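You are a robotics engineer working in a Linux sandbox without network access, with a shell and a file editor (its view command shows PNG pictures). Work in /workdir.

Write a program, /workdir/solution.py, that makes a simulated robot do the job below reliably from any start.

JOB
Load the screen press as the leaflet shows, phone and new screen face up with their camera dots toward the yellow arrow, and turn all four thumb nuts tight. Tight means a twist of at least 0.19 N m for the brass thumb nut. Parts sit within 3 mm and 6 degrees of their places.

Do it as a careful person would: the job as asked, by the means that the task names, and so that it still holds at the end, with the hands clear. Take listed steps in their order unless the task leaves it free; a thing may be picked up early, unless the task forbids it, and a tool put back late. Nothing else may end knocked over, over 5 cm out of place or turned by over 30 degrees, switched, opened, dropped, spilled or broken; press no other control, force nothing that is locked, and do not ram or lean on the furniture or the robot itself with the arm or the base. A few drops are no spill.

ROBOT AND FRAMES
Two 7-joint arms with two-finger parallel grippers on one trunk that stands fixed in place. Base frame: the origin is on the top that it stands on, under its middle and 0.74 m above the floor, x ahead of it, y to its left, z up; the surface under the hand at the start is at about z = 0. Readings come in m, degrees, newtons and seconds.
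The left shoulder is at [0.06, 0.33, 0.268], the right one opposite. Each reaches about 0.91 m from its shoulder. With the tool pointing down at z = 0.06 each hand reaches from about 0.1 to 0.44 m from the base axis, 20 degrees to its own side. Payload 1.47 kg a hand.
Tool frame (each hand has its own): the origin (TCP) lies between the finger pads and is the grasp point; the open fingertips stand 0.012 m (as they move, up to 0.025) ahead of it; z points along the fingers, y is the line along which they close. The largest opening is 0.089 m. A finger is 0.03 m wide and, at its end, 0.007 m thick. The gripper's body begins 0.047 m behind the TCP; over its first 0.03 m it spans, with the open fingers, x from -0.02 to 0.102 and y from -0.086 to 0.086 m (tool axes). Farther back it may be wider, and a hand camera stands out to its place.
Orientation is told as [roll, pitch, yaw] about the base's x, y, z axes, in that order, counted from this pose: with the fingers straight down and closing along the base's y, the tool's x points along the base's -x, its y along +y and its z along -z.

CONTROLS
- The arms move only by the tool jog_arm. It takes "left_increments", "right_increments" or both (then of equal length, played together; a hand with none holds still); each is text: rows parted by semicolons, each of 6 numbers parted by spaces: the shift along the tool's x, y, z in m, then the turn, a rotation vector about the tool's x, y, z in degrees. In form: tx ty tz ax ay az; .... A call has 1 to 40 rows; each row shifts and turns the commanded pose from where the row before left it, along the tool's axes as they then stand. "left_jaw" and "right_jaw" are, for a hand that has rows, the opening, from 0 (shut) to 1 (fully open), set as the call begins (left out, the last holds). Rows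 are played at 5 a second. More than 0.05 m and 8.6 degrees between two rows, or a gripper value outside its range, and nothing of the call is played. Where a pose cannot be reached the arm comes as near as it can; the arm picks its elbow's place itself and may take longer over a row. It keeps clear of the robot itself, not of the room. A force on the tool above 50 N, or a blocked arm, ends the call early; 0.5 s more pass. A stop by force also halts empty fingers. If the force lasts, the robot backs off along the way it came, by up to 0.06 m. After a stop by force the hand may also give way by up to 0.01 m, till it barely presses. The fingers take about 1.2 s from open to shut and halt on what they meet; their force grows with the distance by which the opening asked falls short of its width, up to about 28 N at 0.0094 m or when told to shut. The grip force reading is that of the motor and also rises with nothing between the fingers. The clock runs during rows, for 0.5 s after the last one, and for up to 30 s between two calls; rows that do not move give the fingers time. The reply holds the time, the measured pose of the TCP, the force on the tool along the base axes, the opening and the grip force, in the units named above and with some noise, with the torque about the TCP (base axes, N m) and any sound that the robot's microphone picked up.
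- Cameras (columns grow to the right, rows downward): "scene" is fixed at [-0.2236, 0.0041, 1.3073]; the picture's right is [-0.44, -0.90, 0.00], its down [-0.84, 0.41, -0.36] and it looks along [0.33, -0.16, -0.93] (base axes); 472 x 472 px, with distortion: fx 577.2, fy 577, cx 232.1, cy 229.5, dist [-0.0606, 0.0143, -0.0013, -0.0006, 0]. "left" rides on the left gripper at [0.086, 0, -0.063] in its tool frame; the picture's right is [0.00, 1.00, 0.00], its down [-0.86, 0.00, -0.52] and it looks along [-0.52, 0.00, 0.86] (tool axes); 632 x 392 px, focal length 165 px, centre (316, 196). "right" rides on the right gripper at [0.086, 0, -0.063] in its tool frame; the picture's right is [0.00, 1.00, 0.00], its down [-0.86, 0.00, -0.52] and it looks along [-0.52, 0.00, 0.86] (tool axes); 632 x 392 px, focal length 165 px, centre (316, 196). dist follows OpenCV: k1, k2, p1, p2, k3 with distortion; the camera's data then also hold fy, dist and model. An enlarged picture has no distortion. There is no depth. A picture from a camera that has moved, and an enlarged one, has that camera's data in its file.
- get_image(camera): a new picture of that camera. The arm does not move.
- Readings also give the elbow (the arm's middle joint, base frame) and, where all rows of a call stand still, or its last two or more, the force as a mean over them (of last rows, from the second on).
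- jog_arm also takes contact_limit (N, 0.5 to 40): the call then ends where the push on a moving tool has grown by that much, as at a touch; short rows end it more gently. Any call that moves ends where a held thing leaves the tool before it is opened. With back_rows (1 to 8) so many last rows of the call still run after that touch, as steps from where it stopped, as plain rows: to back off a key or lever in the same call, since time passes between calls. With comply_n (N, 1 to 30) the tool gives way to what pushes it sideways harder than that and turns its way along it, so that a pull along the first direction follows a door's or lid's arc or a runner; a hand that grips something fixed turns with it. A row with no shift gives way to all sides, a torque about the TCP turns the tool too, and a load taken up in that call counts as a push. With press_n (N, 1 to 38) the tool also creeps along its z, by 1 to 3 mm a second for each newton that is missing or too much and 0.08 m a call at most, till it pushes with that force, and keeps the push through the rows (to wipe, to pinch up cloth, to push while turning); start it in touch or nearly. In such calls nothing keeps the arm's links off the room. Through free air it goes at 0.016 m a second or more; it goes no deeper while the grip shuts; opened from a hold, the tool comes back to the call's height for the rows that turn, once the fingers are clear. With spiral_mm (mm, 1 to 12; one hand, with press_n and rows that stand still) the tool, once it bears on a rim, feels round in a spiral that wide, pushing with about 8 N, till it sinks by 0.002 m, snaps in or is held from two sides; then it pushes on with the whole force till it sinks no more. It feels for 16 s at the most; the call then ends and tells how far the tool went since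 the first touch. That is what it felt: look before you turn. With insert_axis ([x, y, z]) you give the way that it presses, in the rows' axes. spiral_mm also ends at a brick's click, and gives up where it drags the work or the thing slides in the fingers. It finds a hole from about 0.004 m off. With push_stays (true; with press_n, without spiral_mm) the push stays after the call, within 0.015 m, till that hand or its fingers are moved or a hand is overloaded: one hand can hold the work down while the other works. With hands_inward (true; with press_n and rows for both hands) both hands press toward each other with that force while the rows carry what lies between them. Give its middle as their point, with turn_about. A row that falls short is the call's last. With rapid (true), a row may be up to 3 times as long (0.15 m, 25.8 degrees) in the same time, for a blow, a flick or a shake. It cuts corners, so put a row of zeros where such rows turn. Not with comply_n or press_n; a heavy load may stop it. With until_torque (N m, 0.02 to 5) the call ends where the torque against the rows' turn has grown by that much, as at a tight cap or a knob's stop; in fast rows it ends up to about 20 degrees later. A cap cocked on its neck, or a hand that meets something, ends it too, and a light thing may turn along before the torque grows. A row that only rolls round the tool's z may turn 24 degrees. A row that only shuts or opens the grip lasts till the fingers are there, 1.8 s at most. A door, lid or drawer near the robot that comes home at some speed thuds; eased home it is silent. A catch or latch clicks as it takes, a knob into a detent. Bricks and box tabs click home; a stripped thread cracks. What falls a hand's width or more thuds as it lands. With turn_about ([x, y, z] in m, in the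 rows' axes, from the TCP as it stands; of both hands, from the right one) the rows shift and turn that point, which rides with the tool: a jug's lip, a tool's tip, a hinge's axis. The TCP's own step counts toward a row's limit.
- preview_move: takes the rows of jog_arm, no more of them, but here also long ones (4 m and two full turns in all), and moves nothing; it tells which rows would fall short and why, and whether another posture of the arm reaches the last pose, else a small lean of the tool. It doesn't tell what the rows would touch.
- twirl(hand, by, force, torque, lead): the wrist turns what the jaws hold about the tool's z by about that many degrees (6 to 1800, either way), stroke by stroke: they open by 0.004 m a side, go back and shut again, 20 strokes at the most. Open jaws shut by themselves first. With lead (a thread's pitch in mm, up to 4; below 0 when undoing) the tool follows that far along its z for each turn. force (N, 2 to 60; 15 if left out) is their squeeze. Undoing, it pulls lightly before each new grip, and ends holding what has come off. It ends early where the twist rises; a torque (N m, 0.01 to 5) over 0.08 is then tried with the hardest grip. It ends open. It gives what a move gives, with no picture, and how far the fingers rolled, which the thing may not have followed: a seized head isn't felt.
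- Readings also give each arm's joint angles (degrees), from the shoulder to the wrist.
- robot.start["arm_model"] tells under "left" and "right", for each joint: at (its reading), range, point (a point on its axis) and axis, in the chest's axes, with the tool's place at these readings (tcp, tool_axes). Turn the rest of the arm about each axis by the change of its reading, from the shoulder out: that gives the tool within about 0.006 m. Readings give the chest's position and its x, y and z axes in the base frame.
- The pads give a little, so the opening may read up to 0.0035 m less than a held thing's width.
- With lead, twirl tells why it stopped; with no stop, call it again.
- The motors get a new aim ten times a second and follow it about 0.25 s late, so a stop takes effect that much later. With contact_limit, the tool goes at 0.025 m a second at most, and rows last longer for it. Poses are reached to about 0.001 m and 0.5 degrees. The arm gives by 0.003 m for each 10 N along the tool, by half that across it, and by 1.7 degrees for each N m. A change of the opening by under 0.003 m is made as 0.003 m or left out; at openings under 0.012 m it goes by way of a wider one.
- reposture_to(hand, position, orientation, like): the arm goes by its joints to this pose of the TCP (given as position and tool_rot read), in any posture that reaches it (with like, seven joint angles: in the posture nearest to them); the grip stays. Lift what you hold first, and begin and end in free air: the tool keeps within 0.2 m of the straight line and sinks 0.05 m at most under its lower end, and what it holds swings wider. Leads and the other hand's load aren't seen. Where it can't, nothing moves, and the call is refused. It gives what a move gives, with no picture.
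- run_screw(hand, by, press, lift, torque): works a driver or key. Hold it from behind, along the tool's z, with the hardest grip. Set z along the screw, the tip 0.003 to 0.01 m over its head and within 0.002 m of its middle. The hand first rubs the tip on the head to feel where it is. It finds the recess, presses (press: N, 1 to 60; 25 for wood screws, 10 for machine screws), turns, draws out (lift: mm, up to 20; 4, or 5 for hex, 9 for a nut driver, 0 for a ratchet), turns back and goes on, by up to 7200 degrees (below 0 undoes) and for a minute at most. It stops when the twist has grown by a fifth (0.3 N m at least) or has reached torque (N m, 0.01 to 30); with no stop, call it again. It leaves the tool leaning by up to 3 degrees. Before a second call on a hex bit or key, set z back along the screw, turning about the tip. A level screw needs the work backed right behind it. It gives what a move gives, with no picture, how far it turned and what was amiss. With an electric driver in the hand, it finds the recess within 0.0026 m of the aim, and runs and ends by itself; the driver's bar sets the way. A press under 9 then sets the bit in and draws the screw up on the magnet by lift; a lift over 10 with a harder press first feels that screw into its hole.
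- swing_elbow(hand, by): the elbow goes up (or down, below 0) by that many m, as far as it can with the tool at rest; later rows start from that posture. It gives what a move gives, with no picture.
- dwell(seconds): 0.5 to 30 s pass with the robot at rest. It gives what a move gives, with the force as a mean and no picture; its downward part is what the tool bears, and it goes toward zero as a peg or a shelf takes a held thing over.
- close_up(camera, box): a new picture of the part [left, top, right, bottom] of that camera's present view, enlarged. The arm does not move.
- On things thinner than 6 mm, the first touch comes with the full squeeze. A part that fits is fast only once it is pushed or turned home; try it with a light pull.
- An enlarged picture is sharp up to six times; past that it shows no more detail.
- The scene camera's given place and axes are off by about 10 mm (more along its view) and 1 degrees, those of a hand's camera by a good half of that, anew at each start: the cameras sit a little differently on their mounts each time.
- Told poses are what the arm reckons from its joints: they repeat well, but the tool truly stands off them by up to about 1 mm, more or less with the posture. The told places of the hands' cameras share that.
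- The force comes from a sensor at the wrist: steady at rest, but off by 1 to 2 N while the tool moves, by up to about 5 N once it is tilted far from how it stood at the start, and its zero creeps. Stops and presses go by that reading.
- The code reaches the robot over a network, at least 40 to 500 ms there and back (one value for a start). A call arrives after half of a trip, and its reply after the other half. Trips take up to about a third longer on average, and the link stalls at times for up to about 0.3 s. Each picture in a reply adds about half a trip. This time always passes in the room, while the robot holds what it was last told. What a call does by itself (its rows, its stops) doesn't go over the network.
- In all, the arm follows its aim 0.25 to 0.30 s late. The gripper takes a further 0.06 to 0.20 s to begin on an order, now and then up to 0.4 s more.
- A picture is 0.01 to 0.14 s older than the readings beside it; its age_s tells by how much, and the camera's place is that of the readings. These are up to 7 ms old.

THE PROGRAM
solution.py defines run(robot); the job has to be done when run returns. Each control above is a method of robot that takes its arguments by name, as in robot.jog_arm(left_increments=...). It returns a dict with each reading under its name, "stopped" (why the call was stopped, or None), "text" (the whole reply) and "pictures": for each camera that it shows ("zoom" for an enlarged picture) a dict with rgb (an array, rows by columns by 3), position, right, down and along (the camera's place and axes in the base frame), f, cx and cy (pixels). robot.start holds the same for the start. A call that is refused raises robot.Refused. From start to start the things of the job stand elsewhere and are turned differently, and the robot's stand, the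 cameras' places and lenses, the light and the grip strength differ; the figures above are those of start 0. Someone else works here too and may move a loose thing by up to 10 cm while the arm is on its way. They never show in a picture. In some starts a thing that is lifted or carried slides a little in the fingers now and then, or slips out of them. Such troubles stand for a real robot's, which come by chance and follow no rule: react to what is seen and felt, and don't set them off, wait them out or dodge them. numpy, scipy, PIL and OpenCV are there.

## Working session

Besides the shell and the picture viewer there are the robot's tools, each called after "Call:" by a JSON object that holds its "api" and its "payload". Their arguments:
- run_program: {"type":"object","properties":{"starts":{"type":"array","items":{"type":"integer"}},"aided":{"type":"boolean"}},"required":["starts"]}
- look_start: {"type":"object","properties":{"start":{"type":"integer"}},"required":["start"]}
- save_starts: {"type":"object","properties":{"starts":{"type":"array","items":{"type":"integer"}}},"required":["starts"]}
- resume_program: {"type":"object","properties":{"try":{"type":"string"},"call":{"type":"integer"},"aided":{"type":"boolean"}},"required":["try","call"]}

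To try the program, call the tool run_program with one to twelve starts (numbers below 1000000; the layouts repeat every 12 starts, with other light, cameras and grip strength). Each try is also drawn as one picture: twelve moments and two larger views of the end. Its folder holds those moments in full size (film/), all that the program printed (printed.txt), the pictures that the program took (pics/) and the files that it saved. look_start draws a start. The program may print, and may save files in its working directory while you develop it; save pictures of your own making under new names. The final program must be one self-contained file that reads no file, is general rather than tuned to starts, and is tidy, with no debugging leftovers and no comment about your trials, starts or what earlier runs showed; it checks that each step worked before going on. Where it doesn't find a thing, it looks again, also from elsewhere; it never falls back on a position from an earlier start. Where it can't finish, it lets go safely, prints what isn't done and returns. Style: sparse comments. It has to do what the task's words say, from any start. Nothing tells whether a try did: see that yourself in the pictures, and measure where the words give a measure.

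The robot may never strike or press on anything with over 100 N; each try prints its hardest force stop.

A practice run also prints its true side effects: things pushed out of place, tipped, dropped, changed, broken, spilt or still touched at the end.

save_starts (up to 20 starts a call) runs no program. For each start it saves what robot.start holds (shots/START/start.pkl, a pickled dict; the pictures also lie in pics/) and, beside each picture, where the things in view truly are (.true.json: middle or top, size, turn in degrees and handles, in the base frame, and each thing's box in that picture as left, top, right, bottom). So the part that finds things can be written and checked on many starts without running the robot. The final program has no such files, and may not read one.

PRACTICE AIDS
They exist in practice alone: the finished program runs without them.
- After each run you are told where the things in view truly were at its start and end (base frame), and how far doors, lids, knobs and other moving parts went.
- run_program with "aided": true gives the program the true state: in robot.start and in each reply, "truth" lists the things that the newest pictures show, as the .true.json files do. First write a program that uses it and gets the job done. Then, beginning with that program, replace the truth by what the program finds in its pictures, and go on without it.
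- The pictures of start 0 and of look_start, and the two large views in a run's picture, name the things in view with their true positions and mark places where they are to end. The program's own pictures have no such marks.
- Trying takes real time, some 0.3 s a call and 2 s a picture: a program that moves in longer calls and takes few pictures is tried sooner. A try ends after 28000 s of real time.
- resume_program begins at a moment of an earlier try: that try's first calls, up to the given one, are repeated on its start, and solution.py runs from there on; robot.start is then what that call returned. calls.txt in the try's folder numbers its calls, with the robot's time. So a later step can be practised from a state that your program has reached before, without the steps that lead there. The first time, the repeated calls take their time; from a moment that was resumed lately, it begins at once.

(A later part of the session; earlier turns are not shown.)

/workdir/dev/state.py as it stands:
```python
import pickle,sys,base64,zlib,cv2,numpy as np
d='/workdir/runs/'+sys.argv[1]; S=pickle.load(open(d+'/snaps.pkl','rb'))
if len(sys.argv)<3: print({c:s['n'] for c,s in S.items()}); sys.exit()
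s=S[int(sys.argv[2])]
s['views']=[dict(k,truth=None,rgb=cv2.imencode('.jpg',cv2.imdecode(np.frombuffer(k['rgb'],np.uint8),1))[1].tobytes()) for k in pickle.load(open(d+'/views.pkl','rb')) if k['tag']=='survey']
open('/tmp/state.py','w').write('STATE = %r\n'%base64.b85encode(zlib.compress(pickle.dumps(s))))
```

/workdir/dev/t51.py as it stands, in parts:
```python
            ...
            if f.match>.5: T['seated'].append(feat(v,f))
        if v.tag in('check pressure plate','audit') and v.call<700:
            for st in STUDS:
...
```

```bash
cd /workdir; for f in runs/04[458]_*/log.txt; do echo "$(basename $(dirname $f)) $(grep -h 'check pressure plate' $f | sed 's/  check pressure plate//' | tr '\n' '|') PAD $(grep -h 'check cushion' $f | sed 's/  check cushion pad//' | tr '\n' '|')"; done | cut -c1-230; python dev/state.py 048_start313; grep -n -A8 '^pressure plate' runs/048_start31[3-6]/log.txt | cut -c1-170
```

```text
044_start100  [ 0.7 -1.   0.3] 0.2 0.95 True| PAD  [0.1 0.2 0.2] 0.3 0.74 True|
044_start101  [-0.1 -0.9  0.6] 0.3 0.9 True| PAD  [ 0.3 -1.6  0.3] 0.6 0.79 True|
044_start102  [-0.4  0.  -0. ] 0.1 0.94 True| PAD  [ 0.5 -0.   0.4] 0.7 0.72 True|
044_start103  [0.4 0.2 0.4] 0.2 0.93 True| PAD  [-0.6  0.8  0.1] 0.1 0.8 True|
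044_start105  [-0.7  0.7  0.4] 0.2 0.93 True| PAD  [ 0.4  1.  -0.1] 0.6 0.79 True|
044_start106  [-0.2 -1.3  0. ] 0.2 0.93 True| PAD  [-0.1 -1.   0.1] 0.6 0.73 True|
044_start107  [ 0.3 -1.4 -0. ] 0.0 0.93 True| PAD  [-0.3 -1.1 -0. ] 0.2 0.69 True|
044_start108  [0.  0.2 0.2] 0.0 0.93 True| [-1.1 -0.   0.1] 0.0 0.71 True| PAD  [0.1 0.1 0.1] 0.1 0.79 True|
044_start109  [ 1.1 -1.3  0.1] 0.4 0.93 True| PAD  [ 0.7 -1.1  0.2] 0.0 0.81 True|
044_start112  [-1.1 -0.1  0.1] 0.5 0.79 True| PAD  [-1.4 -0.5  0. ] 0.2 0.7 True|
044_start124  [0.2 1.4 0. ] 0.1 0.93 True| PAD  [-0.5  0.9  0.2] 0.3 0.74 True|
044_start136  [ 0.5 -0.3  0.2] 0.2 0.93 True| PAD  [-0.5 -0.6  0.5] 0.0 0.7 True|
045_start225  [-2.3 -1.3 -0.1] 0.5 0.68 True| [-1.5 -1.6  2.9] 1.5 0.62 True| [ 1.  -0.2  0.1] 0.4 0.89 True| [ 0.9 -0.5  0.2] 0.3 0.92 True| PAD  [ 0.7 -0.3  0.5] 0.3 0.58 True| [ 2.2 -3.2  0.4] 0.6 0.53 True| [ 2.7 -0.7  0.3] 2.
045_start226  [0.5 0.7 0.2] 0.5 0.87 True| [ 0.5  0.5 -0.1] 0.5 0.94 True| PAD  [-0.5  0.3  0.2] 0.2 0.79 True| [0.1 0.5 0. ] 0.9 0.65 True|
045_start227  [0.9 0.7 0.4] 0.1 0.85 True| [ 0.8  0.9 -0.4] 0.2 0.94 True| PAD  [0.9 0.7 0. ] 0.0 0.72 True|
045_start228  [-0.8  0.7  0.5] 0.1 0.92 True| [0.  0.3 0.1] 0.2 0.95 True| PAD  [-0.   0.4  0.4] 0.1 0.75 True|
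045_start229  [-0.9 -0.4  0.3] 0.2 0.91 True| [-2.3 -0.9  0.4] 0.5 0.66 True| [-0.9 -0.4 -0. ] 0.6 0.94 True| PAD  [-0.1 -0.5  0.1] 0.2 0.78 True|
045_start230  [-1.4  1.3  0.3] 0.0 0.92 True| [-1.   1.4 -0.2] 0.1 0.95 True| PAD  [0.2 0.3 0.1] 0.5 0.77 True|
045_start231  [ 0.3 -0.7  0.3] 0.1 0.95 True| [ 0.7  0.1 -0. ] 0.1 0.92 True| PAD  [ 0.2 -0.9  0.3] 0.2 0.78 True|
045_start232  [-0.4 -0.7  0.1] 0.1 0.94 True| [ 0.4 -0.7  0.3] 0.1 0.94 True| PAD  [-0.5 -0.1  0.3] 0.9 0.69 True|
045_start233  [1.2 1.4 0.4] 0.0 0.88 True| [-0.   1.1  0.4] 0.1 0.75 True| [1.1 1.1 0.5] 0.1 0.95 True| PAD  [-0.9  1.1  0.7] 0.2 0.71 True|
045_start234  [ 1.3 -0.8  0.2] 0.0 0.89 True| [ 1.2 -1.   0.1] 0.0 0.95 True| PAD  [-0.1 -0.   0.1] 0.2 0.78 True|
045_start235  [-0.2  1.1  0.1] 0.2 0.93 True| [ 0.2  1.6 -0. ] 0.0 0.94 True| PAD  [0.  1.1 0.1] 0.5 0.74 True|
045_start244  [-0.5  0.4  0.3] 0.2 0.94 True| [0.2 0.4 0.2] 0.2 0.95 True| PAD  [ 0.  -0.  -0.1] 0.4 0.77 True|
048_start312  [-0.2 -1.1  0. ] 0.1 0.94 True| [ 0.7 -1.1  0.2] 0.0 0.94 True| PAD  [-0.5  0.   0.3] 0.2 0.73 True|
048_start313  [-0.  -0.7  0.5] 0.1 0.92 True| [-0.2 -0.3  0.2] 0.6 0.94 True| PAD  [-0.5 -0.7 -0.2] 0.6 0.61 True|
048_start314  [-0.3  1.2  0.2] 0.5 0.94 True| [-0.8  1.   0.2] 0.9 0.69 True| [ 0.4  1.1 -0. ] 0.9 0.92 True| PAD  [-0.4  1.   0.2] 0.0 0.81 True|
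048_start315  [-1.  -0.9  0.1] 0.1 0.93 True| [-0.8 -0.9  0.1] 0.0 0.95 True| PAD  [-0.6  0.1  0. ] 0.1 0.71 True|
048_start316  [-0.3  0.9  0.2] 0.2 0.92 True| [0.4 0.8 0.1] 0.0 0.95 True| PAD  [-0.6  0.8  0.2] 0.0 0.73 True|
048_start317  [-0.6 -0.8  0. ] 0.1 0.95 True| [-1.2 -1.1  0.1] 0.0 0.73 True| [ 0.1 -0.9  0.2] 0.0 0.93 True| PAD  [-1.1 -2.   0.3] 0.3 0.8 True|
048_start318  [-0.6  1.  -0. ] 0.1 0.95 True| [-1.1  1.2 -0.1] 0.4 0.72 True| [0.3 0.9 0.4] 0.1 0.93 True| PAD  [1.6 0.2 0. ] 0.3 0.78 True|
048_start319  [0.3 0.1 0.2] 0.4 0.94 True| [0.2 0.  0.2] 0.1 0.95 True| PAD  [-0.5  0.6  0. ] 0.3 0.79 True|
048_start320  [-0.6 -0.   0.4] 0.5 0.94 True| [ 0.4 -0.3  0.4] 0.6 0.94 True| PAD  [-0.3 -1.2  0.3] 0.2 0.74 True|
048_start321  [ 0.  -0.1  0. ] 0.1 0.92 True| [ 0.4 -0.1 -0. ] 0.1 0.93 True| PAD  [-0.5  1.1  0.1] 0.6 0.77 True|
048_start322  [0.  0.2 0. ] 0.1 0.93 True| [0.6 0.1 0.1] 0.1 0.96 True| PAD  [ 0.2 -0.8  0.1] 0.4 0.68 True|
048_start323  [-1.3 -0.9  0.6] 0.3 0.85 True| [-1.8 -0.6  0.3] 0.2 0.94 True| PAD  [-0.5 -1.   0.2] 0.5 0.77 True|
{77: 0, 113: 1, 153: 2, 188: 3, 224: 4, 273: 5, 307: 6, 349: 7, 389: 8, 425: 9, 458: 10, 497: 11, 534: 12, 573: 13, 614: 14, 655: 15, 717: 16, 776: 17, 836: 18, 936: 19}
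runs/048_start313/log.txt:83:pressure plate [ 0.193 -0.473  0.016] [0. 0. 1.] 0.87 try 1 call 389
runs/048_start313/log.txt-84-  seen right [ 0.1934 -0.4728  0.0171] [-0.   0.1  0.9] 0.81 2 1
runs/048_start313/log.txt-85-  near [-179.    0.    0.] [-0.5 -0.2  0.3] 0.93 [-0.3 -0.1 -0. ] 0.83 [ 32. -13. -69. 155. 157. -31. -17.]
runs/048_start313/log.txt-86-   held [ 0.2 -1.1 -0.1] [0.  0.1 0.2] 0.86 0.0579
runs/048_start313/log.txt-87-   held [ 1.5 -1.   0.2] [ 0.  -0.8  0.1] 0.8 0.0579
runs/048_start313/log.txt-88-   mark 0 [-0.4  0. ] 0.94
runs/048_start313/log.txt-89-   lower True [0.1 0.1 0.1] [-0.1 -0.4  0.5]
runs/048_start313/log.txt-90-  seated 180 [ 151.  -11. -102.  147.  159.  -32.   67.]
runs/048_start313/log.txt-91-  check pressure plate [-0.  -0.7  0.5] 0.1 0.92 True
--
runs/048_start314/log.txt:123:pressure plate [ 0.192 -0.497  0.016] [0. 0. 1.] 0.91 try 1 call 475
runs/048_start314/log.txt-124-  seen right [ 0.1918 -0.4968  0.0166] [ 0.1 -0.2  0.1] 0.89 2 1
runs/048_start314/log.txt-125-  near [179.  -0.   0.] [-0.1  0.   0.3] 0.96 [0.  0.  0.1] 0.91 [ 40. -15. -81. 153. 151. -33. -15.]
runs/048_start314/log.txt-126-   held [ 0.3  0.6 -0.3] [ 0.   0.3 -0.1] 0.9 0.0581
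runs/048_start314/log.txt-127-   held [ 1.5  0.6 -0.2] [ 0.  -0.6 -0.1] 0.83 0.0581
runs/048_start314/log.txt-128-   mark 0 [0.4 0. ] 0.95
runs/048_start314/log.txt-129-   lower True [ 0.4  0.2 -0.3] [-0.3 -0.1  0.5]
runs/048_start314/log.txt-130-  seated 180 [ 151.  -11. -101.  148.  160.  -32.   67.]
runs/048_start314/log.txt-131-  check pressure plate [-0.3  1.2  0.2] 0.5 0.94 True
--
runs/048_start315/log.txt:144:pressure plate [ 0.185 -0.465  0.017] [0. 0. 1.] 0.94 try 1 call 531
runs/048_start315/log.txt-145-  seen right [ 0.1847 -0.4658  0.0168] [-0.4 -0.4 -0.4] 0.88 2 1
runs/048_start315/log.txt-146-  near [180.  -0.   0.] [-0.2 -0.3  0.5] 0.92 [ 0.  -0.1 -0. ] 0.87 [ 26. -14. -62. 158. 155. -32. -14.]
runs/048_start315/log.txt-147-   held [ 0.4 -0.7 -0.4] [-0.   0.4  0.3] 0.8 0.058
runs/048_start315/log.txt-148-   held [ 1.7 -0.7 -0.3] [ 0.  -0.3  0.2] 0.86 0.058
runs/048_start315/log.txt-149-   mark 0 [0. 0.] 0.95
runs/048_start315/log.txt-150-   lower True [-0.3 -0.5 -0.5] [0.1 0.1 0.1]
runs/048_start315/log.txt-151-  seated 180 [ 153.  -10. -103.  148.  161.  -32.   65.]
runs/048_start315/log.txt-152-  check pressure plate [-1.  -0.9  0.1] 0.1 0.93 True
--
runs/048_start316/log.txt:88:pressure plate [ 0.2   -0.498  0.017] [0. 0. 1.] 0.89 try 1 call 397
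runs/048_start316/log.txt-89-  seen right [ 0.1999 -0.4976  0.0163] [ 0.1  0.  -0.4] 0.86 2 1
runs/048_start316/log.txt-90-  near [-179.    0.    0.] [-0.4  0.1  0.5] 0.84 [-0.1  0.   0. ] 0.84 [ 47. -14. -87. 151. 153. -33. -18.]
runs/048_start316/log.txt-91-   held [ 0.5  0.6 -0.9] [-0.   0.5  0.4] 0.74 0.058
runs/048_start316/log.txt-92-   held [ 1.5  0.6 -0.6] [ 0.  -0.5  0.4] 0.83 0.058
runs/048_start316/log.txt-93-   mark 0 [0. 0.] 0.95
runs/048_start316/log.txt-94-   lower True [-0.4 -0.3 -0.6] [-0.1  0.3  0.7]
runs/048_start316/log.txt-95-  seated 180 [ 152.  -11. -102.  147.  160.  -32.   67.]
runs/048_start316/log.txt-96-  check pressure plate [-0.3  0.9  0.2] 0.2 0.92 True
```

```bash
cd /workdir; cat > dev/t79.py <<'E'
import glob,re,numpy as np
rows={}
num=lambda s:[float(x) for x in s.split()]
for f in sorted(glob.glob('/workdir/runs/04[458]_*/log.txt')):
    held=[];side=None
    for l in open(f):
        if re.match(r'^[a-z].* try \d+ call',l): held=[];side=None
        m=re.match(r'\s+held \[(.*?)\] \[.*?\] ([\d.]+)',l)
        if m: held.append(num(m[1])+[float(m[2])])
        m=re.match(r'\s+seated (-?\d+)',l)
        if m: side=int(m[1])
        m=re.match(r'\s+check ([a-z ]+?) \[(.*?)\] [\d.]+ ([\d.]+)',l)
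        if m and side is not None and len(held)==2 and m[1] in('bed mat','phone','new screen','cushion pad','pressure plate'):
            s=1 if abs(side)>90 else -1; c=num(m[2])
            rows.setdefault(m[1],[]).append([held[0][1],held[1][1],s*c[1],held[0][0],held[1][0],-s*c[0],held[0][3],held[1][3]]); side=None
for k,r in rows.items():
    r=np.array(r); r=r[(r[:,6]>.6)&(r[:,7]>.6)]
    print(k,len(r),'y: std',r[:,2].std().round(2),'fit',np.polyfit(r[:,0],r[:,2],1).round(2),'resid',(r[:,2]-r[:,0]).std().round(2),(r[:,2]-r[:,1]).std().round(2),'| x std',r[:,5].std().round(2),'mean',r[:,5].mean().round(2),'corr',np.corrcoef(r[:,4],r[:,5])[0,1].round(2),np.corrcoef(r[:,4]-r[:,3],r[:,5])[0,1].round(2))
E
python dev/t79.py
```

```text
bed mat 35 y: std 0.62 fit [-0.05  0.01] resid 0.71 0.73 | x std 0.56 mean -0.07 corr 0.25 -0.42
phone 36 y: std 0.44 fit [-0.07  0.03] resid 0.57 0.59 | x std 0.69 mean 0.0 corr 0.57 -0.21
new screen 37 y: std 0.76 fit [-0.8   0.04] resid 1.4 1.38 | x std 0.67 mean 0.09 corr 0.16 -0.25
cushion pad 37 y: std 0.83 fit [-0.67  0.21] resid 1.39 1.38 | x std 0.59 mean -0.07 corr 0.16 0.09
pressure plate 36 y: std 0.83 fit [0.62 0.04] resid 0.75 0.73 | x std 0.64 mean 0.28 corr 0.08 0.13
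```

```bash
cd /workdir; wc -l src/*.py; cat build.sh; cat src/e_job.py
```

```text
   423 src/a_motion.py
    95 src/b_camera.py
   318 src/c_parts.py
   309 src/d_find.py
    53 src/dev.py
  1055 src/e_job.py
  2253 total
#!/bin/bash
cd /workdir
if [ "$1" = final ]; then cat src/[a-z]_*.py | grep -v '#DEV' | sed -E 's/^    (.*)  #DEDENT$/\1/' > solution.py
else cat src/[a-z]_*.py src/dev.py $1 > solution.py; fi
python -m py_compile solution.py && wc -l solution.py


# ---------------------------------------------------------------- grips

Approach = collections.namedtuple('Approach', 'arm p R opening q')
GRIP_HEIGHTS = {PEG: .015, SLEEVE: .014, NUT: .005}
SHIFTS = 0, .012, -.012, .024, -.024, .036, -.036
SMALL_LEANS, LARGE_LEANS = (5, -5, 9, -9), (0, 9, -9, 20, -20, 28, -30, 40, -42, -55, -62)
FINGER, PAD_LENGTH, THIN = .03, .036, .005
HAND_BOXES = np.array([[[0, 0, -.06], [.022, .052, .018]], [[0, 0, -.15], [.034, .052, .06]],
                       [[.085, 0, -.088], [.02, .018, .038]], [[-.03, 0, -.1], [.025, .015, .02]]])


def lowest_point(pose, opening):
    return (pose.p + finger_points(opening) @ pose.R.T)[:, 2].min()


def span(held):
    """The width of a part between the fingers."""
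    return np.ptp(held.at(held.kind.hull)[:, 1])


def bites(held, least=.0022):
    """Whether the pads reach far enough over the flanks of a part between them, or over its faces."""
    kind, P = held.kind, held.at(held.kind.flanks)
    depths = np.minimum(tip_depth(span(held)) - P[..., 2], FINGER / 2 - np.abs(P[..., 0])).max(1)
    if abs(held.R[1, 2]) > .8:
        return depths.max() + kind.round * kind.width / 4 > least
    return depths.min() > min(least, kind.height / 4) and tip_depth(span(held)) - P[..., 2].max(1).min() < PAD_LENGTH


def squared(held):
    """A part as the closing fingers line it up."""
    x, y, z = held.R.T
    if not held.kind.round:
        return Part(held.kind, held.p * [1, 0, 1], Rotation.align_vectors(x * [1, 0, 1], x)[0].as_matrix() @ held.R)
    if abs(z[1]) > .7:
        y, z = np.array([1, 0, 0]), np.array([0, np.sign(z[1]), 0])
    else:
        y, z = np.array([0, 1, 0]), unit(z * [1, 0, 1])
    return Part(held.kind, held.p * [1, 0, 1], np.array([np.cross(y, z), y, z], float).T)


def grip_pose(part, R, aim, corner, floor):
    """The pose that brings the closed fingertips, `corner` off their middle, to a point, or as near as the floor allows."""
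    width = span(part.seen_from(Pose(aim, R)))
    p = aim - R @ [corner, 0, tip_depth(width)]
    return Pose(p + max(0, floor + .0007 - lowest_point(Pose(p, R), width)) * UP, R)


def plain_grips(part, leans, floor):
    """Poses, each with a cost, for gripping a part that is more or less the right way up."""
    kind, axis = part.kind, heading(part.R[:, 0])
    height = GRIP_HEIGHTS.get(kind, min(.001, kind.height - .0037)) - kind.height / 2
    sides = range(0, 360, 15) if kind.round else (axis, axis + 180)
    shifts = SHIFTS if part.astray and not kind.round else (0,)
    roll = 0 if kind.round else math.degrees(math.asin(np.clip(part.R[2, 1], -1, 1)))
    shares = (0,) if abs(roll) < 3 else (0, .3, .65, 1) if abs(roll) < 55 else ()
    corners = (1, 0, -1) if kind.round else (1,)
    for side, lean, shift, share, way in itertools.product(sides, leans, shifts, shares, corners):
        slope = Rotation.align_vectors(turn(part.R[:, 0], -share * roll) @ part.R[:, 2], UP)[0].as_matrix()
        R = tool_axes(side, lean) if kind.round else slope @ tool_axes(side, lean)
        corner = way * .012 * np.clip(lean / 35, -1, 1) if abs(lean) > 10 else .007 * (kind is SLEEVE)
        aim = part.at([shift, 0, height]) + R[:, 2] * kind.width / 2 * abs(level(share * roll)[1])
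        slant = abs(share * roll) / 8 + max(0, abs(share * roll) - 7) / 3 * (kind.height < THIN)
        if way == 1 or abs(lean) > 10:
            yield abs(lean) / 10 + abs(shift) * 80 + slant + 2 * (1 - way), grip_pose(part, R, aim, corner, floor)


def pinches(part):
    """Grips from its upper edge across the thickness of a flat part that leans steeply."""
    kind, down = part.kind, -part.R[:, 1] * np.sign(part.R[2, 1])
    for shift, x in itertools.product(SHIFTS, (part.R[:, 0], -part.R[:, 0])) if down[2] < -.47 and not kind.round else ():
        p = part.at([shift, 0, 0]) + (.012 - kind.width / 2 - tip_depth(kind.height)) * down
        yield abs(shift) * 80 + 10 * (1.3 + down[2]), Pose(p, np.array([x, np.cross(down, x), down]).T)


def low_grip(part, side, lean, ahead, depth):
    """A pose with the lowest point of the fingertips `ahead` of a part's middle and up to `depth` under it."""
    aim = part.p + ahead * level(side) - depth * UP
    return grip_pose(part, tool_axes(side, lean), aim, FINGER / 2 * np.sign(lean), part.foot)


def righting_grips(part):
    """Slanting grips by which a toppled part can be given a quarter turn toward standing, and be set down so."""
    turns = range(0, 360, 15) if part.R[2, 2] < -.7 else (0,) if part.kind in (PEG, NUT) else (0, 180)
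    for rising, lean in itertools.product(heading(part.R[:, 2]) + np.array(turns), (35, -55)):
        end = ((part.at(part.kind.hull) - part.p) @ level(rising)).min()
        aheads = end + FINGER * math.cos(math.radians(lean)) + np.arange(.001, -.009, -.001)
        poses = (low_grip(part, rising + 180 * (lean < 0), lean, ahead * np.sign(lean), .02) for ahead in aheads)
        yield from ((0, pose) for pose in itertools.islice((pose for pose in poses if bites(part.seen_from(pose))), 1))


def lifting_grips(part):
    """Grips, across it or from end to end, by which a toppled part can be taken out of a tight spot."""
    turns = range(0, 360, 30 if part.R[2, 2] < -.7 else 90)
    for angle, lean, ahead in itertools.product(turns, (0, 15, -15, 30, -30, -45, -58), (0, .006, -.006, .012, -.012, .019, -.019)):
        yield abs(lean) / 15 + abs(ahead) * 100 + (angle % 180 > 0), low_grip(part, heading(part.R[:, 2]) + angle, lean, ahead, .006)


def pushes(part, stroke, floor):
    """Poses, each with a cost, with the shut fingertips behind a part that is to make a stroke."""
    way = unit(stroke)
    line = part.p - np.outer(np.arange(.08, 0, -.001), way - part.R[:, 2] * (way @ part.R[:, 2]) * (not part.kind.round))
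    edge = line[np.argmax(part.distance(line) < .0005)]
    edge[2] = max(floor + .0005, part.foot if part.kind.round else edge[2] - part.kind.height / 2 - .003)
    for side in heading(way) + np.arange(0, 360, 90) if part.kind.round or np.abs(way @ part.R).max() > .85 else ():
        poses = (Pose(edge + tip_depth(0) * UP - back * way, tool_axes(side)) for back in np.arange(.009, .04, .001))
        yield from itertools.islice(((0, pose) for pose in poses if finger_room(pose, 0, [part]) > .002), 1)


def touches(part, stroke):
    """Poses, each with a cost, with the shut fingertips on top of a part, best near the edge that leads in a stroke."""
    kind, way = part.kind, unit(stroke) @ part.R
    lead = np.clip(2 * way, -1, 1) * [.024, max(0, kind.width / 2 - .011), 0] * (not kind.round)
    for share, side, lean in itertools.product((1, .5, 0), range(0, 360, 30), (0, -25, -50)):
        R = tool_axes(heading(part.R[:, 0]) + side, lean)
        column = part.at(share * lead) + np.outer(np.arange(.03, 0, -.001), UP)
        top = column[np.argmax(part.distance(column) < .0005)]
        for corner in (-FINGER / 2,) if lean else (0, -.01, .01):
            cost = abs(lean) / 10 + abs(corner) * 100 + abs(level(side)[1]) - 3 * share
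            yield cost, Pose(top - R @ [corner, 0, tip_depth(0)], R)


def edge_first(target, held):
    """The pose of a flat part, rolled onto one edge as far as that keeps the tool upright which holds it aslant."""
    roll = min(range(-32, 33, 4), key=lambda roll: (turn([1, 0, 0], roll) @ held.R.T)[2, 2])
    return Part(held.kind, target.p + abs(level(roll)[1]) * held.kind.width / 2 * UP, target.R @ turn([1, 0, 0], roll))


def way_up(p, R):
    """The direction from which open fingers slide past a part: the steepest one, unless the robot's base is in the way."""
    return -R[:, 2] if trunk_distance(p + .025 * UP) < .02 else unit(UP - R[:, 1] * R[2, 1])


def above(p, R, by=.025):
    return p + by * way_up(p, R)


def hover_over(p, R, height=None):
    """Where the tool waits for a pose: a little above it, and from there up the way the fingers lean, by 30 degrees at most."""
    near, back, height = above(p, R), -R[:, 2] * [1, 1, 0], height or max(HOVER, p[2] + .055)
    return near + (height - near[2]) * (UP + back / max(-R[2, 2], 1.7 * np.linalg.norm(back)))


def finger_room(pose, opening, parts):
    """The least distance between a hand and some parts."""
    parts = [part for part in parts if np.linalg.norm(part.p - pose.p) < .25]
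    P = pose.p + np.r_[finger_points(opening), body_points(opening)] @ pose.R.T
    gaps = [part.distance(P).min() for part in parts]
    for part in parts:
        if part.kind.round and part.top > .02:
            gaps.append(box_distance((part.at(part.kind.hull[::4]) - pose.p)[:, None] @ pose.R, *HAND_BOXES.swapaxes(0, 1)).min())
    return min(gaps, default=1.)


def baseline(views):
    """The greatest distance between the cameras of some views."""
    return max((np.linalg.norm(a.p - b.p) for a, b in itertools.combinations(views, 2)), default=0)


def zoom_for(kind, near):
    return (3.6 if near else 2.4) if kind.round else (1.2 if near else 1.7)


class Hand(Arm):
    """An arm with its camera, its own measure of the press, and the part that it holds, in the tool's frame."""

    def __init__(self, robot, name, room):
        super().__init__(robot, name, room)
        self.eye = Eye(self)
        self.usual, self.unusual = (PLAIN, FOLDED) if name == 'left' else (FOLDED, PLAIN)
        self.press = self.marks = self.held = self.first_sight = None

    def hold(self, part):
        self.held = part
        self.load = np.empty((0, 3)) if part is None else part.at(part.kind.hull[::3])

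    def approach(self, pose, opening, wrists):
        """The way down to a pose; or None."""
        p, R = pose
        q = self.posture([Pose(at, R) for at in (hover_over(p, R), above(p, R), p)], wrists, opening)
        return None if q is None else Approach(self, p, R, opening, q)

    def effort(self, pose):
        """A cost for rolling far, and for coming near the end of the last joint."""
        joint = wrap(self.last_joint(self.polar(pose)))
        return abs(joint - self.q[6]) / 200 + max(0, abs(joint) - 90) / 50

    def second_sight(self, at, zoom):
        """A view with the hand rolled aside, if there is room for that."""
        start, toward = self.polar(self.pose), np.copysign(1, self.q[6]) * SENSE[self.name]
        for roll in toward * np.array([80, -80, 50, -50]):
            stops = [start, start + [0, 0, 0, roll, 0, 0]]
            gaps = self.gaps(stops)
            if gaps.min() > min(.006, gaps[0] - .001) and self.can_follow(*self.path(stops, 3)):
                self.roll(-roll)
                return [self.eye.look(at, zoom)]
        return []

    def sight_held(self):
        """The held part as the camera shows it now, in the tool's frame."""
        kind = self.held.kind
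        view = self.eye.look(self.held.within(self).p, zoom_for(kind, True))
        guess = self.held.within(view.tool)
        seen = max((fit(Part(kind, guess.p - sag * UP, guess.R), [view], reach, (.004, .0008, .004, 0, .04, .01), self.R)
                    for reach, sag in ((.003, 0), (.003, .003), (.003, .006), (.009, 0))), key=lambda part: part.match)
        held = seen.seen_from(view.tool)
        held.match = seen.match
        log('   held', ((held.p - self.held.p) * 1e3).round(1), Rotation.from_matrix(held.R @ self.held.R.T).as_rotvec(degrees=True).round(1), round(held.match, 2), self.opening)  #DEV
        KEPT[-1]['held'] = (self.held.kind.name, self.held.p, self.held.R)  #DEV
        return held

    def grips_still(self):
        self.rest()
        return self.opening > self.jaw + .0022

    def allow_for(self, before, now, least):
        """Shift the held part along its length by the difference of two sights, if that is large and clear."""
        shift = (now.p - before.p) @ self.held.R[:, 0]
        if now.match < .58 or abs(shift) < least:
            return False
        log('SLID', (shift * 1e3).round(1), least)  #DEV
        self.hold(Part(now.kind, self.held.at([shift, 0, 0]), self.held.R))
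        self.first_sight = now
        return True

    def has_slid(self):
        if self.held.kind.round:
            return False
        clear = self.first_sight.match > .55
        return self.allow_for(self.first_sight if clear else self.held, self.sight_held(), .002 if clear else .004)

    def feel_down(self, p, R, force=3, step=.03):
        """Go toward a pose; tells whether something was met on the way."""
        return bool(self.move(p, R, step, contact_limit=force, rest=0))

    def rise(self):
        """Leave the parts below by the way of the approach, first drawing a load away from what overhangs it."""
        if self.p[2] > HOVER - .005:
            return
        p, R = above(*self.pose, .007), self.R
        if self.held and not self.held.kind.round:
            def room(shift):
                path = np.linspace(p + shift, hover_over(p + shift, R), 12)
                return min(self.distance(path[:, None] + self.load @ R.T).min(), .008)

            shift = max((d * level(heading(R[:, 0])) for d in (0, .01, -.01, .02, -.02, .03, -.03)), key=room)
            if shift.any():
                self.move(p, R)
                self.move(p + shift, R, contact_limit=5)
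        near, top = above(self.p, R), hover_over(self.p, R)
        places = [above(self.p, R, .008), *np.linspace(near, top, int(np.linalg.norm(top - near) / .03) + 2)]
        if self.follow(places, [R] * len(places))['stopped']:
            raise Trouble(self.reply['stopped'])

    def release(self, opening):
        self.grip(opening)
        self.hold(None)
        self.rise()


# ---------------------------------------------------------------- the job

def places():
    """Where the parts belong, in the frame of the press and in the order of the leaflet."""
    yield from (Part(PEG, hole + (PEG.height / 2 - .01) * UP) for hole in HOLES)
    top = 0
    for kind in SHEETS:
        yield Part(kind, (top + kind.height / 2) * UP)
        top += kind.height
    yield from (Part(SLEEVE, stud + SLEEVE.height / 2 * UP) for stud in STUDS)
    yield from (Part(BAR, [x, 0, top + BAR.height / 2], turn(UP, 90)) for x in STUDS[:2, 0])
    yield from (Part(NUT, stud + (top + BAR.height + NUT.height / 2) * UP) for stud in STUDS)
    yield Part(TOKEN, PIN + TOKEN.height / 2 * UP)


def supports(rest):
    """The two ribs that a flat part is laid out on, and the piece of tray under them."""
    apart, x = .03 if rest.kind is BAR else .042, rest.R[:, 0]
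    middle = rest.p * [1, 1, 0]
    ribs = [Part(RIB, middle + s * apart * x + RISER * UP, rest.R @ turn(UP, 90)) for s in (-1, 1)]
    return ribs + [Part(BOARD, middle + TRAY * UP, rest.R)] * (rest.kind is not BAR)
< truncated lines 297-774 >
...turn any(any(self.grips(arm, part, righting_grips(part), arm.usual, .005)) for arm in self.arms)

    def set_aside(self, arm):
        """Put the held part down, to be gripped anew."""
        kind = arm.held.kind
        way = self.reach(self.set_downs(arm), 'set the %s down' % kind.name)
        arm.go(above(way.p, way.R), way.R)
        if not arm.feel_down(above(way.p, way.R, .005), way.R, 3, .004):
            arm.feel_down(above(way.p, way.R, -.004), way.R, 2, .001)
        log('  aside', arm.name, arm.held.within(way).p.round(3), arm.held.within(way).R[:, 2].round(2), arm.polar(arm.pose)[3:].round(), ((arm.p - way.p) * 1e3).round(1), arm.force.round(1), 'call', CALLS[0])  #DEV
        self.expect(kind, arm.held.within(way).p)
        arm.release(way.opening + .003)

    def turn_over(self, giver):
        """Pass the held sheet to the other hand, which takes it from its far side; returns that hand."""
        taker, held, kind = giver.other, giver.held, giver.held.kind
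        wide, toward = kind.width + .02, MEETING_HEADING + 180 * (giver is self.left)
        fingers = -held.p @ held.R[:, 0]
        aim = [fingers - math.copysign(.038, fingers), 0, kind.height / 2 + .005]
        for R, side in itertools.product((tool_axes(toward, -70), tool_axes(toward + 180, 70)), (0, 180)):
            shown = Part(kind, MEETING, R @ held.R)
            far = shown.R @ turn([1, 0, 0], 180) @ tool_axes(side, -40)
            poses = Pose(MEETING - R @ held.p, R), grip_pose(shown, far, shown.at(aim), -FINGER / 2, 0)
            waits = [Pose(p - .09 * axes[:, 2], axes) for p, axes in poses]
            postures = [arm.posture(pair, arm.usual, wide) for arm, *pair in zip((giver, taker), waits, poses)]
            if far[2, 2] < -.2 and all(q is not None for q in postures):
                break
        else:
            raise Unreachable('the hands cannot meet')
        taker.park()
        taker.grip(wide)
        for arm, wait, q in zip((giver, taker), waits, postures):
            arm.travel(wait, q)
        log('  meeting', [(a.polar(a.pose)[3:].round(), a.q.round()) for a in (giver, taker)], aim)  #DEV
        giver.go(*poses[0])
        if not taker.feel_down(*poses[1], 5):
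            taker.settle(*poses[1], .0005)
            taker.grip(kind.width - .0095)
        log('  passing', ((taker.p - poses[1].p) * 1e3).round(1), taker.opening, taker.force, giver.force)  #DEV
        passed = abs(taker.opening - kind.width + .001) < .003
        (giver if passed else taker).grip(wide)
        if passed:
            taker.hold(Part(kind, MEETING, shown.R @ turn([1, 0, 0], 180)).seen_from(poses[1]))
            giver.hold(None)
        for arm, wait in zip((giver, taker), waits):
            arm.go(*wait)
        if not passed:
            raise Trouble('the other hand does not get the %s' % kind.name)
        return taker

    def seat(self, arm, place):
        """Bring the held part home and let go of it."""
        kind = place.kind
        for attempt in range(3):
            way = self.reach(self.seatings(arm, arm.held, place), 'seat the ' + kind.name)
            TAG[0] = 'carried ' + kind.name  #DEV
            slid, moved = arm.has_slid(), not self.press_stands(arm)
            if moved:
                self.find_press_again(arm)
            if slid or moved:
                way = self.reach(self.seatings(arm, arm.held, place), 'seat the ' + kind.name)
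            p, R = way.p + .0012 * bool(attempt) * level(180 * attempt + 45), way.R
            entry = max(GUIDE_TOPS.get(kind, BED + .021) - arm.held.within(way).foot, 0) + SLIDE + .002
            arm.go(p + (entry + .003) * UP, R)
            arm.settle(p + entry * UP, R, .0004)
            if self.lower(arm, p, R):
                log('  seated', round(heading(R[:, 0])), arm.q.round())  #DEV
                return arm.release(way.opening)
            arm.rise()
        self.in_doubt = True
        raise Trouble('the %s does not go in' % kind.name)

    def lower(self, arm, p, R):
        """Lower a held part, feeling for its way in; tells whether it got home, given that it may have slid."""
        kind, aim = arm.held.kind, p - .004 * UP
        arm.rest()
        idle = arm.force
        for _ in range(4):
            met = arm.feel_down(aim, R)
            if not arm.grips_still():
                raise Trouble('the %s has slipped out' % kind.name)
            push = (arm.force - idle) * [1, 1, 0]
            log('   lower', met, ((arm.p - p) * 1e3).round(1), (arm.force - idle).round(1))  #DEV
            if kind is BAR and arm.p[2] - p[2] < .012:
                arm.feel_down(p, R, 2, .001)  # it is on its studs, and feeling round would drag the plate
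                break
            if met and kind not in SHEETS and arm.p[2] - p[2] > .0005:
                arm.jog([np.zeros(6)] * 2, press_n=8, spiral_mm=5, insert_axis=(-arm.R[2]).tolist())
                log('   spiral', ((arm.p - p) * 1e3).round(1), arm.force.round(1), str(arm.reply['stopped'])[30:60])  #DEV
                break
            if arm.p[2] - p[2] < .003 or np.linalg.norm(push) < .6:
                break
            aim[:2] = arm.p[:2] + .0008 * unit(push)[:2]
            arm.move(np.r_[aim[:2], arm.p[2] + .001], R)
        return arm.p[2] - p[2] < SLIDE

    # -------- checking

    def sits(self, arm, target):
        """Whether the camera shows a part at a pose."""
        TAG[0] = 'check ' + target.kind.name  #DEV
        views = [arm.eye.look(target.p, zoom_for(target.kind, False))]
        return is_shown(target, views) or is_shown(target, views + arm.second_sight(target.p, zoom_for(target.kind, False)))

    def audit(self):
        """Look whether the pegs and the top layer are still in, and whether the next part has gone in by itself."""
        arm = min(self.arms, key=lambda arm: np.linalg.norm(arm.p - arm.press.p))
        self.find_press_again(arm)
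        TAG[0] = 'audit'  #DEV
        views = [view for side in heading(arm.press.R[:, 0]) + np.array([180, 270, 0, 90])
                 for view in self.look_round(arm, arm.press.p, side, .13, (.05, .025, 0))]

        def shown(place):
            target = self.landing(arm, place)
            return peg_shows(target, views) if place.kind is PEG else any(is_shown(target, [view]) for view in views)

        free = not any(place.kind is BAR for place in self.fitted)
        layers = [place for place in self.fitted if place.kind in SHEETS and free]
        out = [place for place in layers[-1:] if not shown(place)]
        pegs = [place for place in self.fitted if place.kind is PEG and not shown(place)]
        if pegs and free:
            self.loose += [place.within(arm.press) for place in layers if place not in out]
            out = layers
        out += pegs
        log('AUDIT', len(views), [(place.kind.name, place.p.round(3)) for place in out])  #DEV
        self.fitted, self.in_doubt = [place for place in self.fitted if place not in out], False
        self.clues += [Clue(place.kind, arm.press.p, WIDE, 0) for place in out]
        due = self.todo[0]
        if not out and self.lacks(due.kind) > 0 and shown(due):
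            self.loose.append(self.landing(arm, due))

    # -------- tightening

    def turnings(self, nut):
        """The ways to put the fingers round a nut on its stud, those that leave room for long strokes first."""
        for arm in sorted(self.arms, key=lambda arm: np.linalg.norm(arm.p - arm.press.p)):
            p = nut.within(arm.press).p + (.0055 - NUT.height / 2 + tip_depth(NUT.width)) * UP
            ways = [arm.approach(Pose(p, tool_axes(-side)), NUT.width + .011, arm.usual[:1]) for side in range(0, 360, 10)]
            strokes = []
            for k, way in enumerate(ways):
                ahead = [ways[(k + n) % 36] for n in range(22)]
                room = len(list(itertools.takewhile(lambda pair: all(pair) and abs(pair[0].q[6] - pair[1].q[6]) < 30,
                                                    zip(ahead, ahead[1:]))))
                if room > 8:
                    strokes.append((arm.effort(Pose(p, way.R)) - room, k))
            yield from (ways[k] for _, k in sorted(strokes)[:4])

    def tighten(self, nut):
        """Turn a nut down till its twist is reached. Less is asked for once the fingers keep slipping."""
        way = self.reach(self.turnings(nut), 'turn a thumb nut')
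        if not self.press_stands(way.arm):
            self.find_press_again(way.arm)
            way = self.reach(self.turnings(nut), 'turn a thumb nut')
        arm = way.arm
        arm.go(way.p + .018 * UP, way.R)
        if arm.feel_down(way.p, way.R, 4):
            raise Trouble('the fingers do not get round a thumb nut')
        for twist in TWISTS:
            arm.settle(way.p, way.R, .0004)
            reply = arm.read(self.robot.twirl(hand=arm.name, by=1080, force=15, torque=twist, lead=1.))
            log('   twirl', twist, round(heading(way.R[:, 0])), ((arm.p - way.p) * 1e3).round(1), arm.q.round(), [line for line in reply['text'].split('\n') if line.startswith(('fingers', 'strokes', 'stopped'))], reply['t'], arm.torque)  #DEV
            arm.grip(way.opening)
            if 'torque asked' in reply['text']:
                arm.rise()
                if not self.sits(arm, nut.within(arm.press)):
                    raise Trouble('a thumb nut stops short of its bar')
                return
            if 'on nothing' in reply['text']:
                break
            arm.roll(30 - (heading(way.R[:, 0]) - heading(arm.R[:, 0]) + 30) % 360)
        raise Trouble('a thumb nut does not get tight')

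    # -------- the course of the work

    def recover(self, trouble):
        """After a trouble, get both hands free and up, and note what has been dropped."""
        for arm in self.arms:
            if self.fitted and arm.p[2] < .1 and not isinstance(trouble, Unreachable):
                self.in_doubt |= arm.press.distance(arm.p * [1, 1, 0]) < .02
            if arm.held and not arm.grips_still():
                log('LOST', arm.held.kind.name, arm.p)  #DEV
                self.last_seen[arm.held.kind] = arm.p
                self.clues.insert(0, Clue(arm.held.kind, arm.p, WIDE, 0))
                arm.hold(None)
            arm.rise()
            if arm.held:
                self.set_aside(arm)

    def persist(self, step, *arguments):
        """Try a step till it has worked; returns its result."""
        trouble = None
        for _ in range(10):
            try:
                if trouble:
                    self.recover(trouble)
                return step(*arguments)
            except (Trouble, self.robot.Refused) as error:
                log('TROUBLE', error)  #DEV
                trouble = error
        raise Hopeless(trouble)

    def fit_part(self, place):
        """Fetch a part and bring it to a place, or to where it can be gripped better."""
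        parts = [part for part in self.loose if part.kind is place.kind]
        part = min(parts, key=lambda part: part.tries // 3 + (-.5 if part.astray else part.match < .62) + part.p[1] / 10)
        if self.is_stuck(part):
            return self.nudge(part)
        arm = self.pick(part, None if part.face_down else place)
        if part.face_down:
            return self.set_aside(self.turn_over(arm) if abs(arm.held.R[1, 2]) < .2 else arm)
        if not any(self.seatings(arm, arm.held, place)):
            return self.set_aside(arm)
        self.seat(arm, place)
        target = self.landing(arm, place)
        if not self.sits(arm, target):
            self.in_doubt = True
            return self.expect(place.kind, target.p)
        self.enter(place)
        if place.kind is SLEEVE and self.todo[0].kind is BAR:
            self.in_doubt |= not all(self.sits(arm, top.within(arm.press)) for top in self.fitted if top.kind is PLATE)

    def clear_away(self, part):
        if self.is_stuck(part):
            return self.nudge(part)
        self.set_aside(self.pick(part, None))

    def enter(self, place):
        """Count a place as filled, a nut once it is tight. The last nut may have eased the others."""
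        if place.kind is NUT:
            earlier = [other for other in self.fitted if other.kind is NUT]
            for nut in [place] + earlier * (len(earlier) == NUT.count - 1):
                self.persist(self.tighten, nut)
        self.fitted.append(place)
        self.blocked, self.missed, self.searches[place.kind] = [], [], 0

    def advance(self):
        """Do the one thing that is due next."""
        due, arm = self.todo[0], self.left
        self.dismissed += [part for part in self.loose if part.tries > PATIENCE]
        self.loose = [part for part in self.loose if part.tries <= PATIENCE]
        self.clues = [clue for clue in self.clues if self.lacks(clue.kind) > 0]
        home = [(part, place) for part, place in itertools.product(self.loose, self.todo)
                if part.kind is place.kind is due.kind and not part.face_down and is_near(part, self.landing(arm, place))]
        on_press = [part for part in self.loose if arm.press.distance(part.p * [1, 1, 0]) < .001]
        strays = [part for part in on_press if part.kind is not due.kind or part.kind in SHEETS]
        if self.clues:
            self.follow_up(self.clues[0])
        elif home:
            self.loose.remove(home[0][0])
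            self.enter(home[0][1])
        elif strays:
            self.clear_away(max(strays, key=lambda part: part.p[2]))
        elif self.in_doubt and not on_press:
            self.audit()
        elif not any(part.kind is due.kind for part in self.loose):
            self.search(due.kind)
        else:
            self.fit_part(due)

    def work(self):
        if not restore(self):  #DEV
            self.persist(self.survey)  #DEDENT
        for _ in range(12 * len(self.places)):
            snapshot(self)  #DEV
            self.persist(self.advance)
            if not self.todo:
                return
        raise Hopeless('the work makes no headway')

    def stand_clear(self):
        """Put down what is still held, and take the hands away."""
        for arm in self.arms:
            with contextlib.suppress(Trouble, self.robot.Refused):
                if arm.held:
                    arm.rise()
                    self.set_aside(arm)
            with contextlib.suppress(Trouble, self.robot.Refused):
                if arm.held:
                    arm.feel_down(arm.p * [1, 1, 0], arm.R)
                    arm.release(arm.opening + .01)
                arm.rise()
                arm.park()


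def run(robot):
    robot = Counted(robot)  #DEV
    job = Job(robot)
    try:
        job.work()
    except Hopeless as reason:
        left = collections.Counter(place.kind.name for place in job.todo)
        print('Stopped: %s. Not done: %s.' % (reason, ', '.join('%d x %s' % (n, name) for name, n in left.items())))
    finally:  #DEV
        dump()  #DEV
    job.stand_clear()
```

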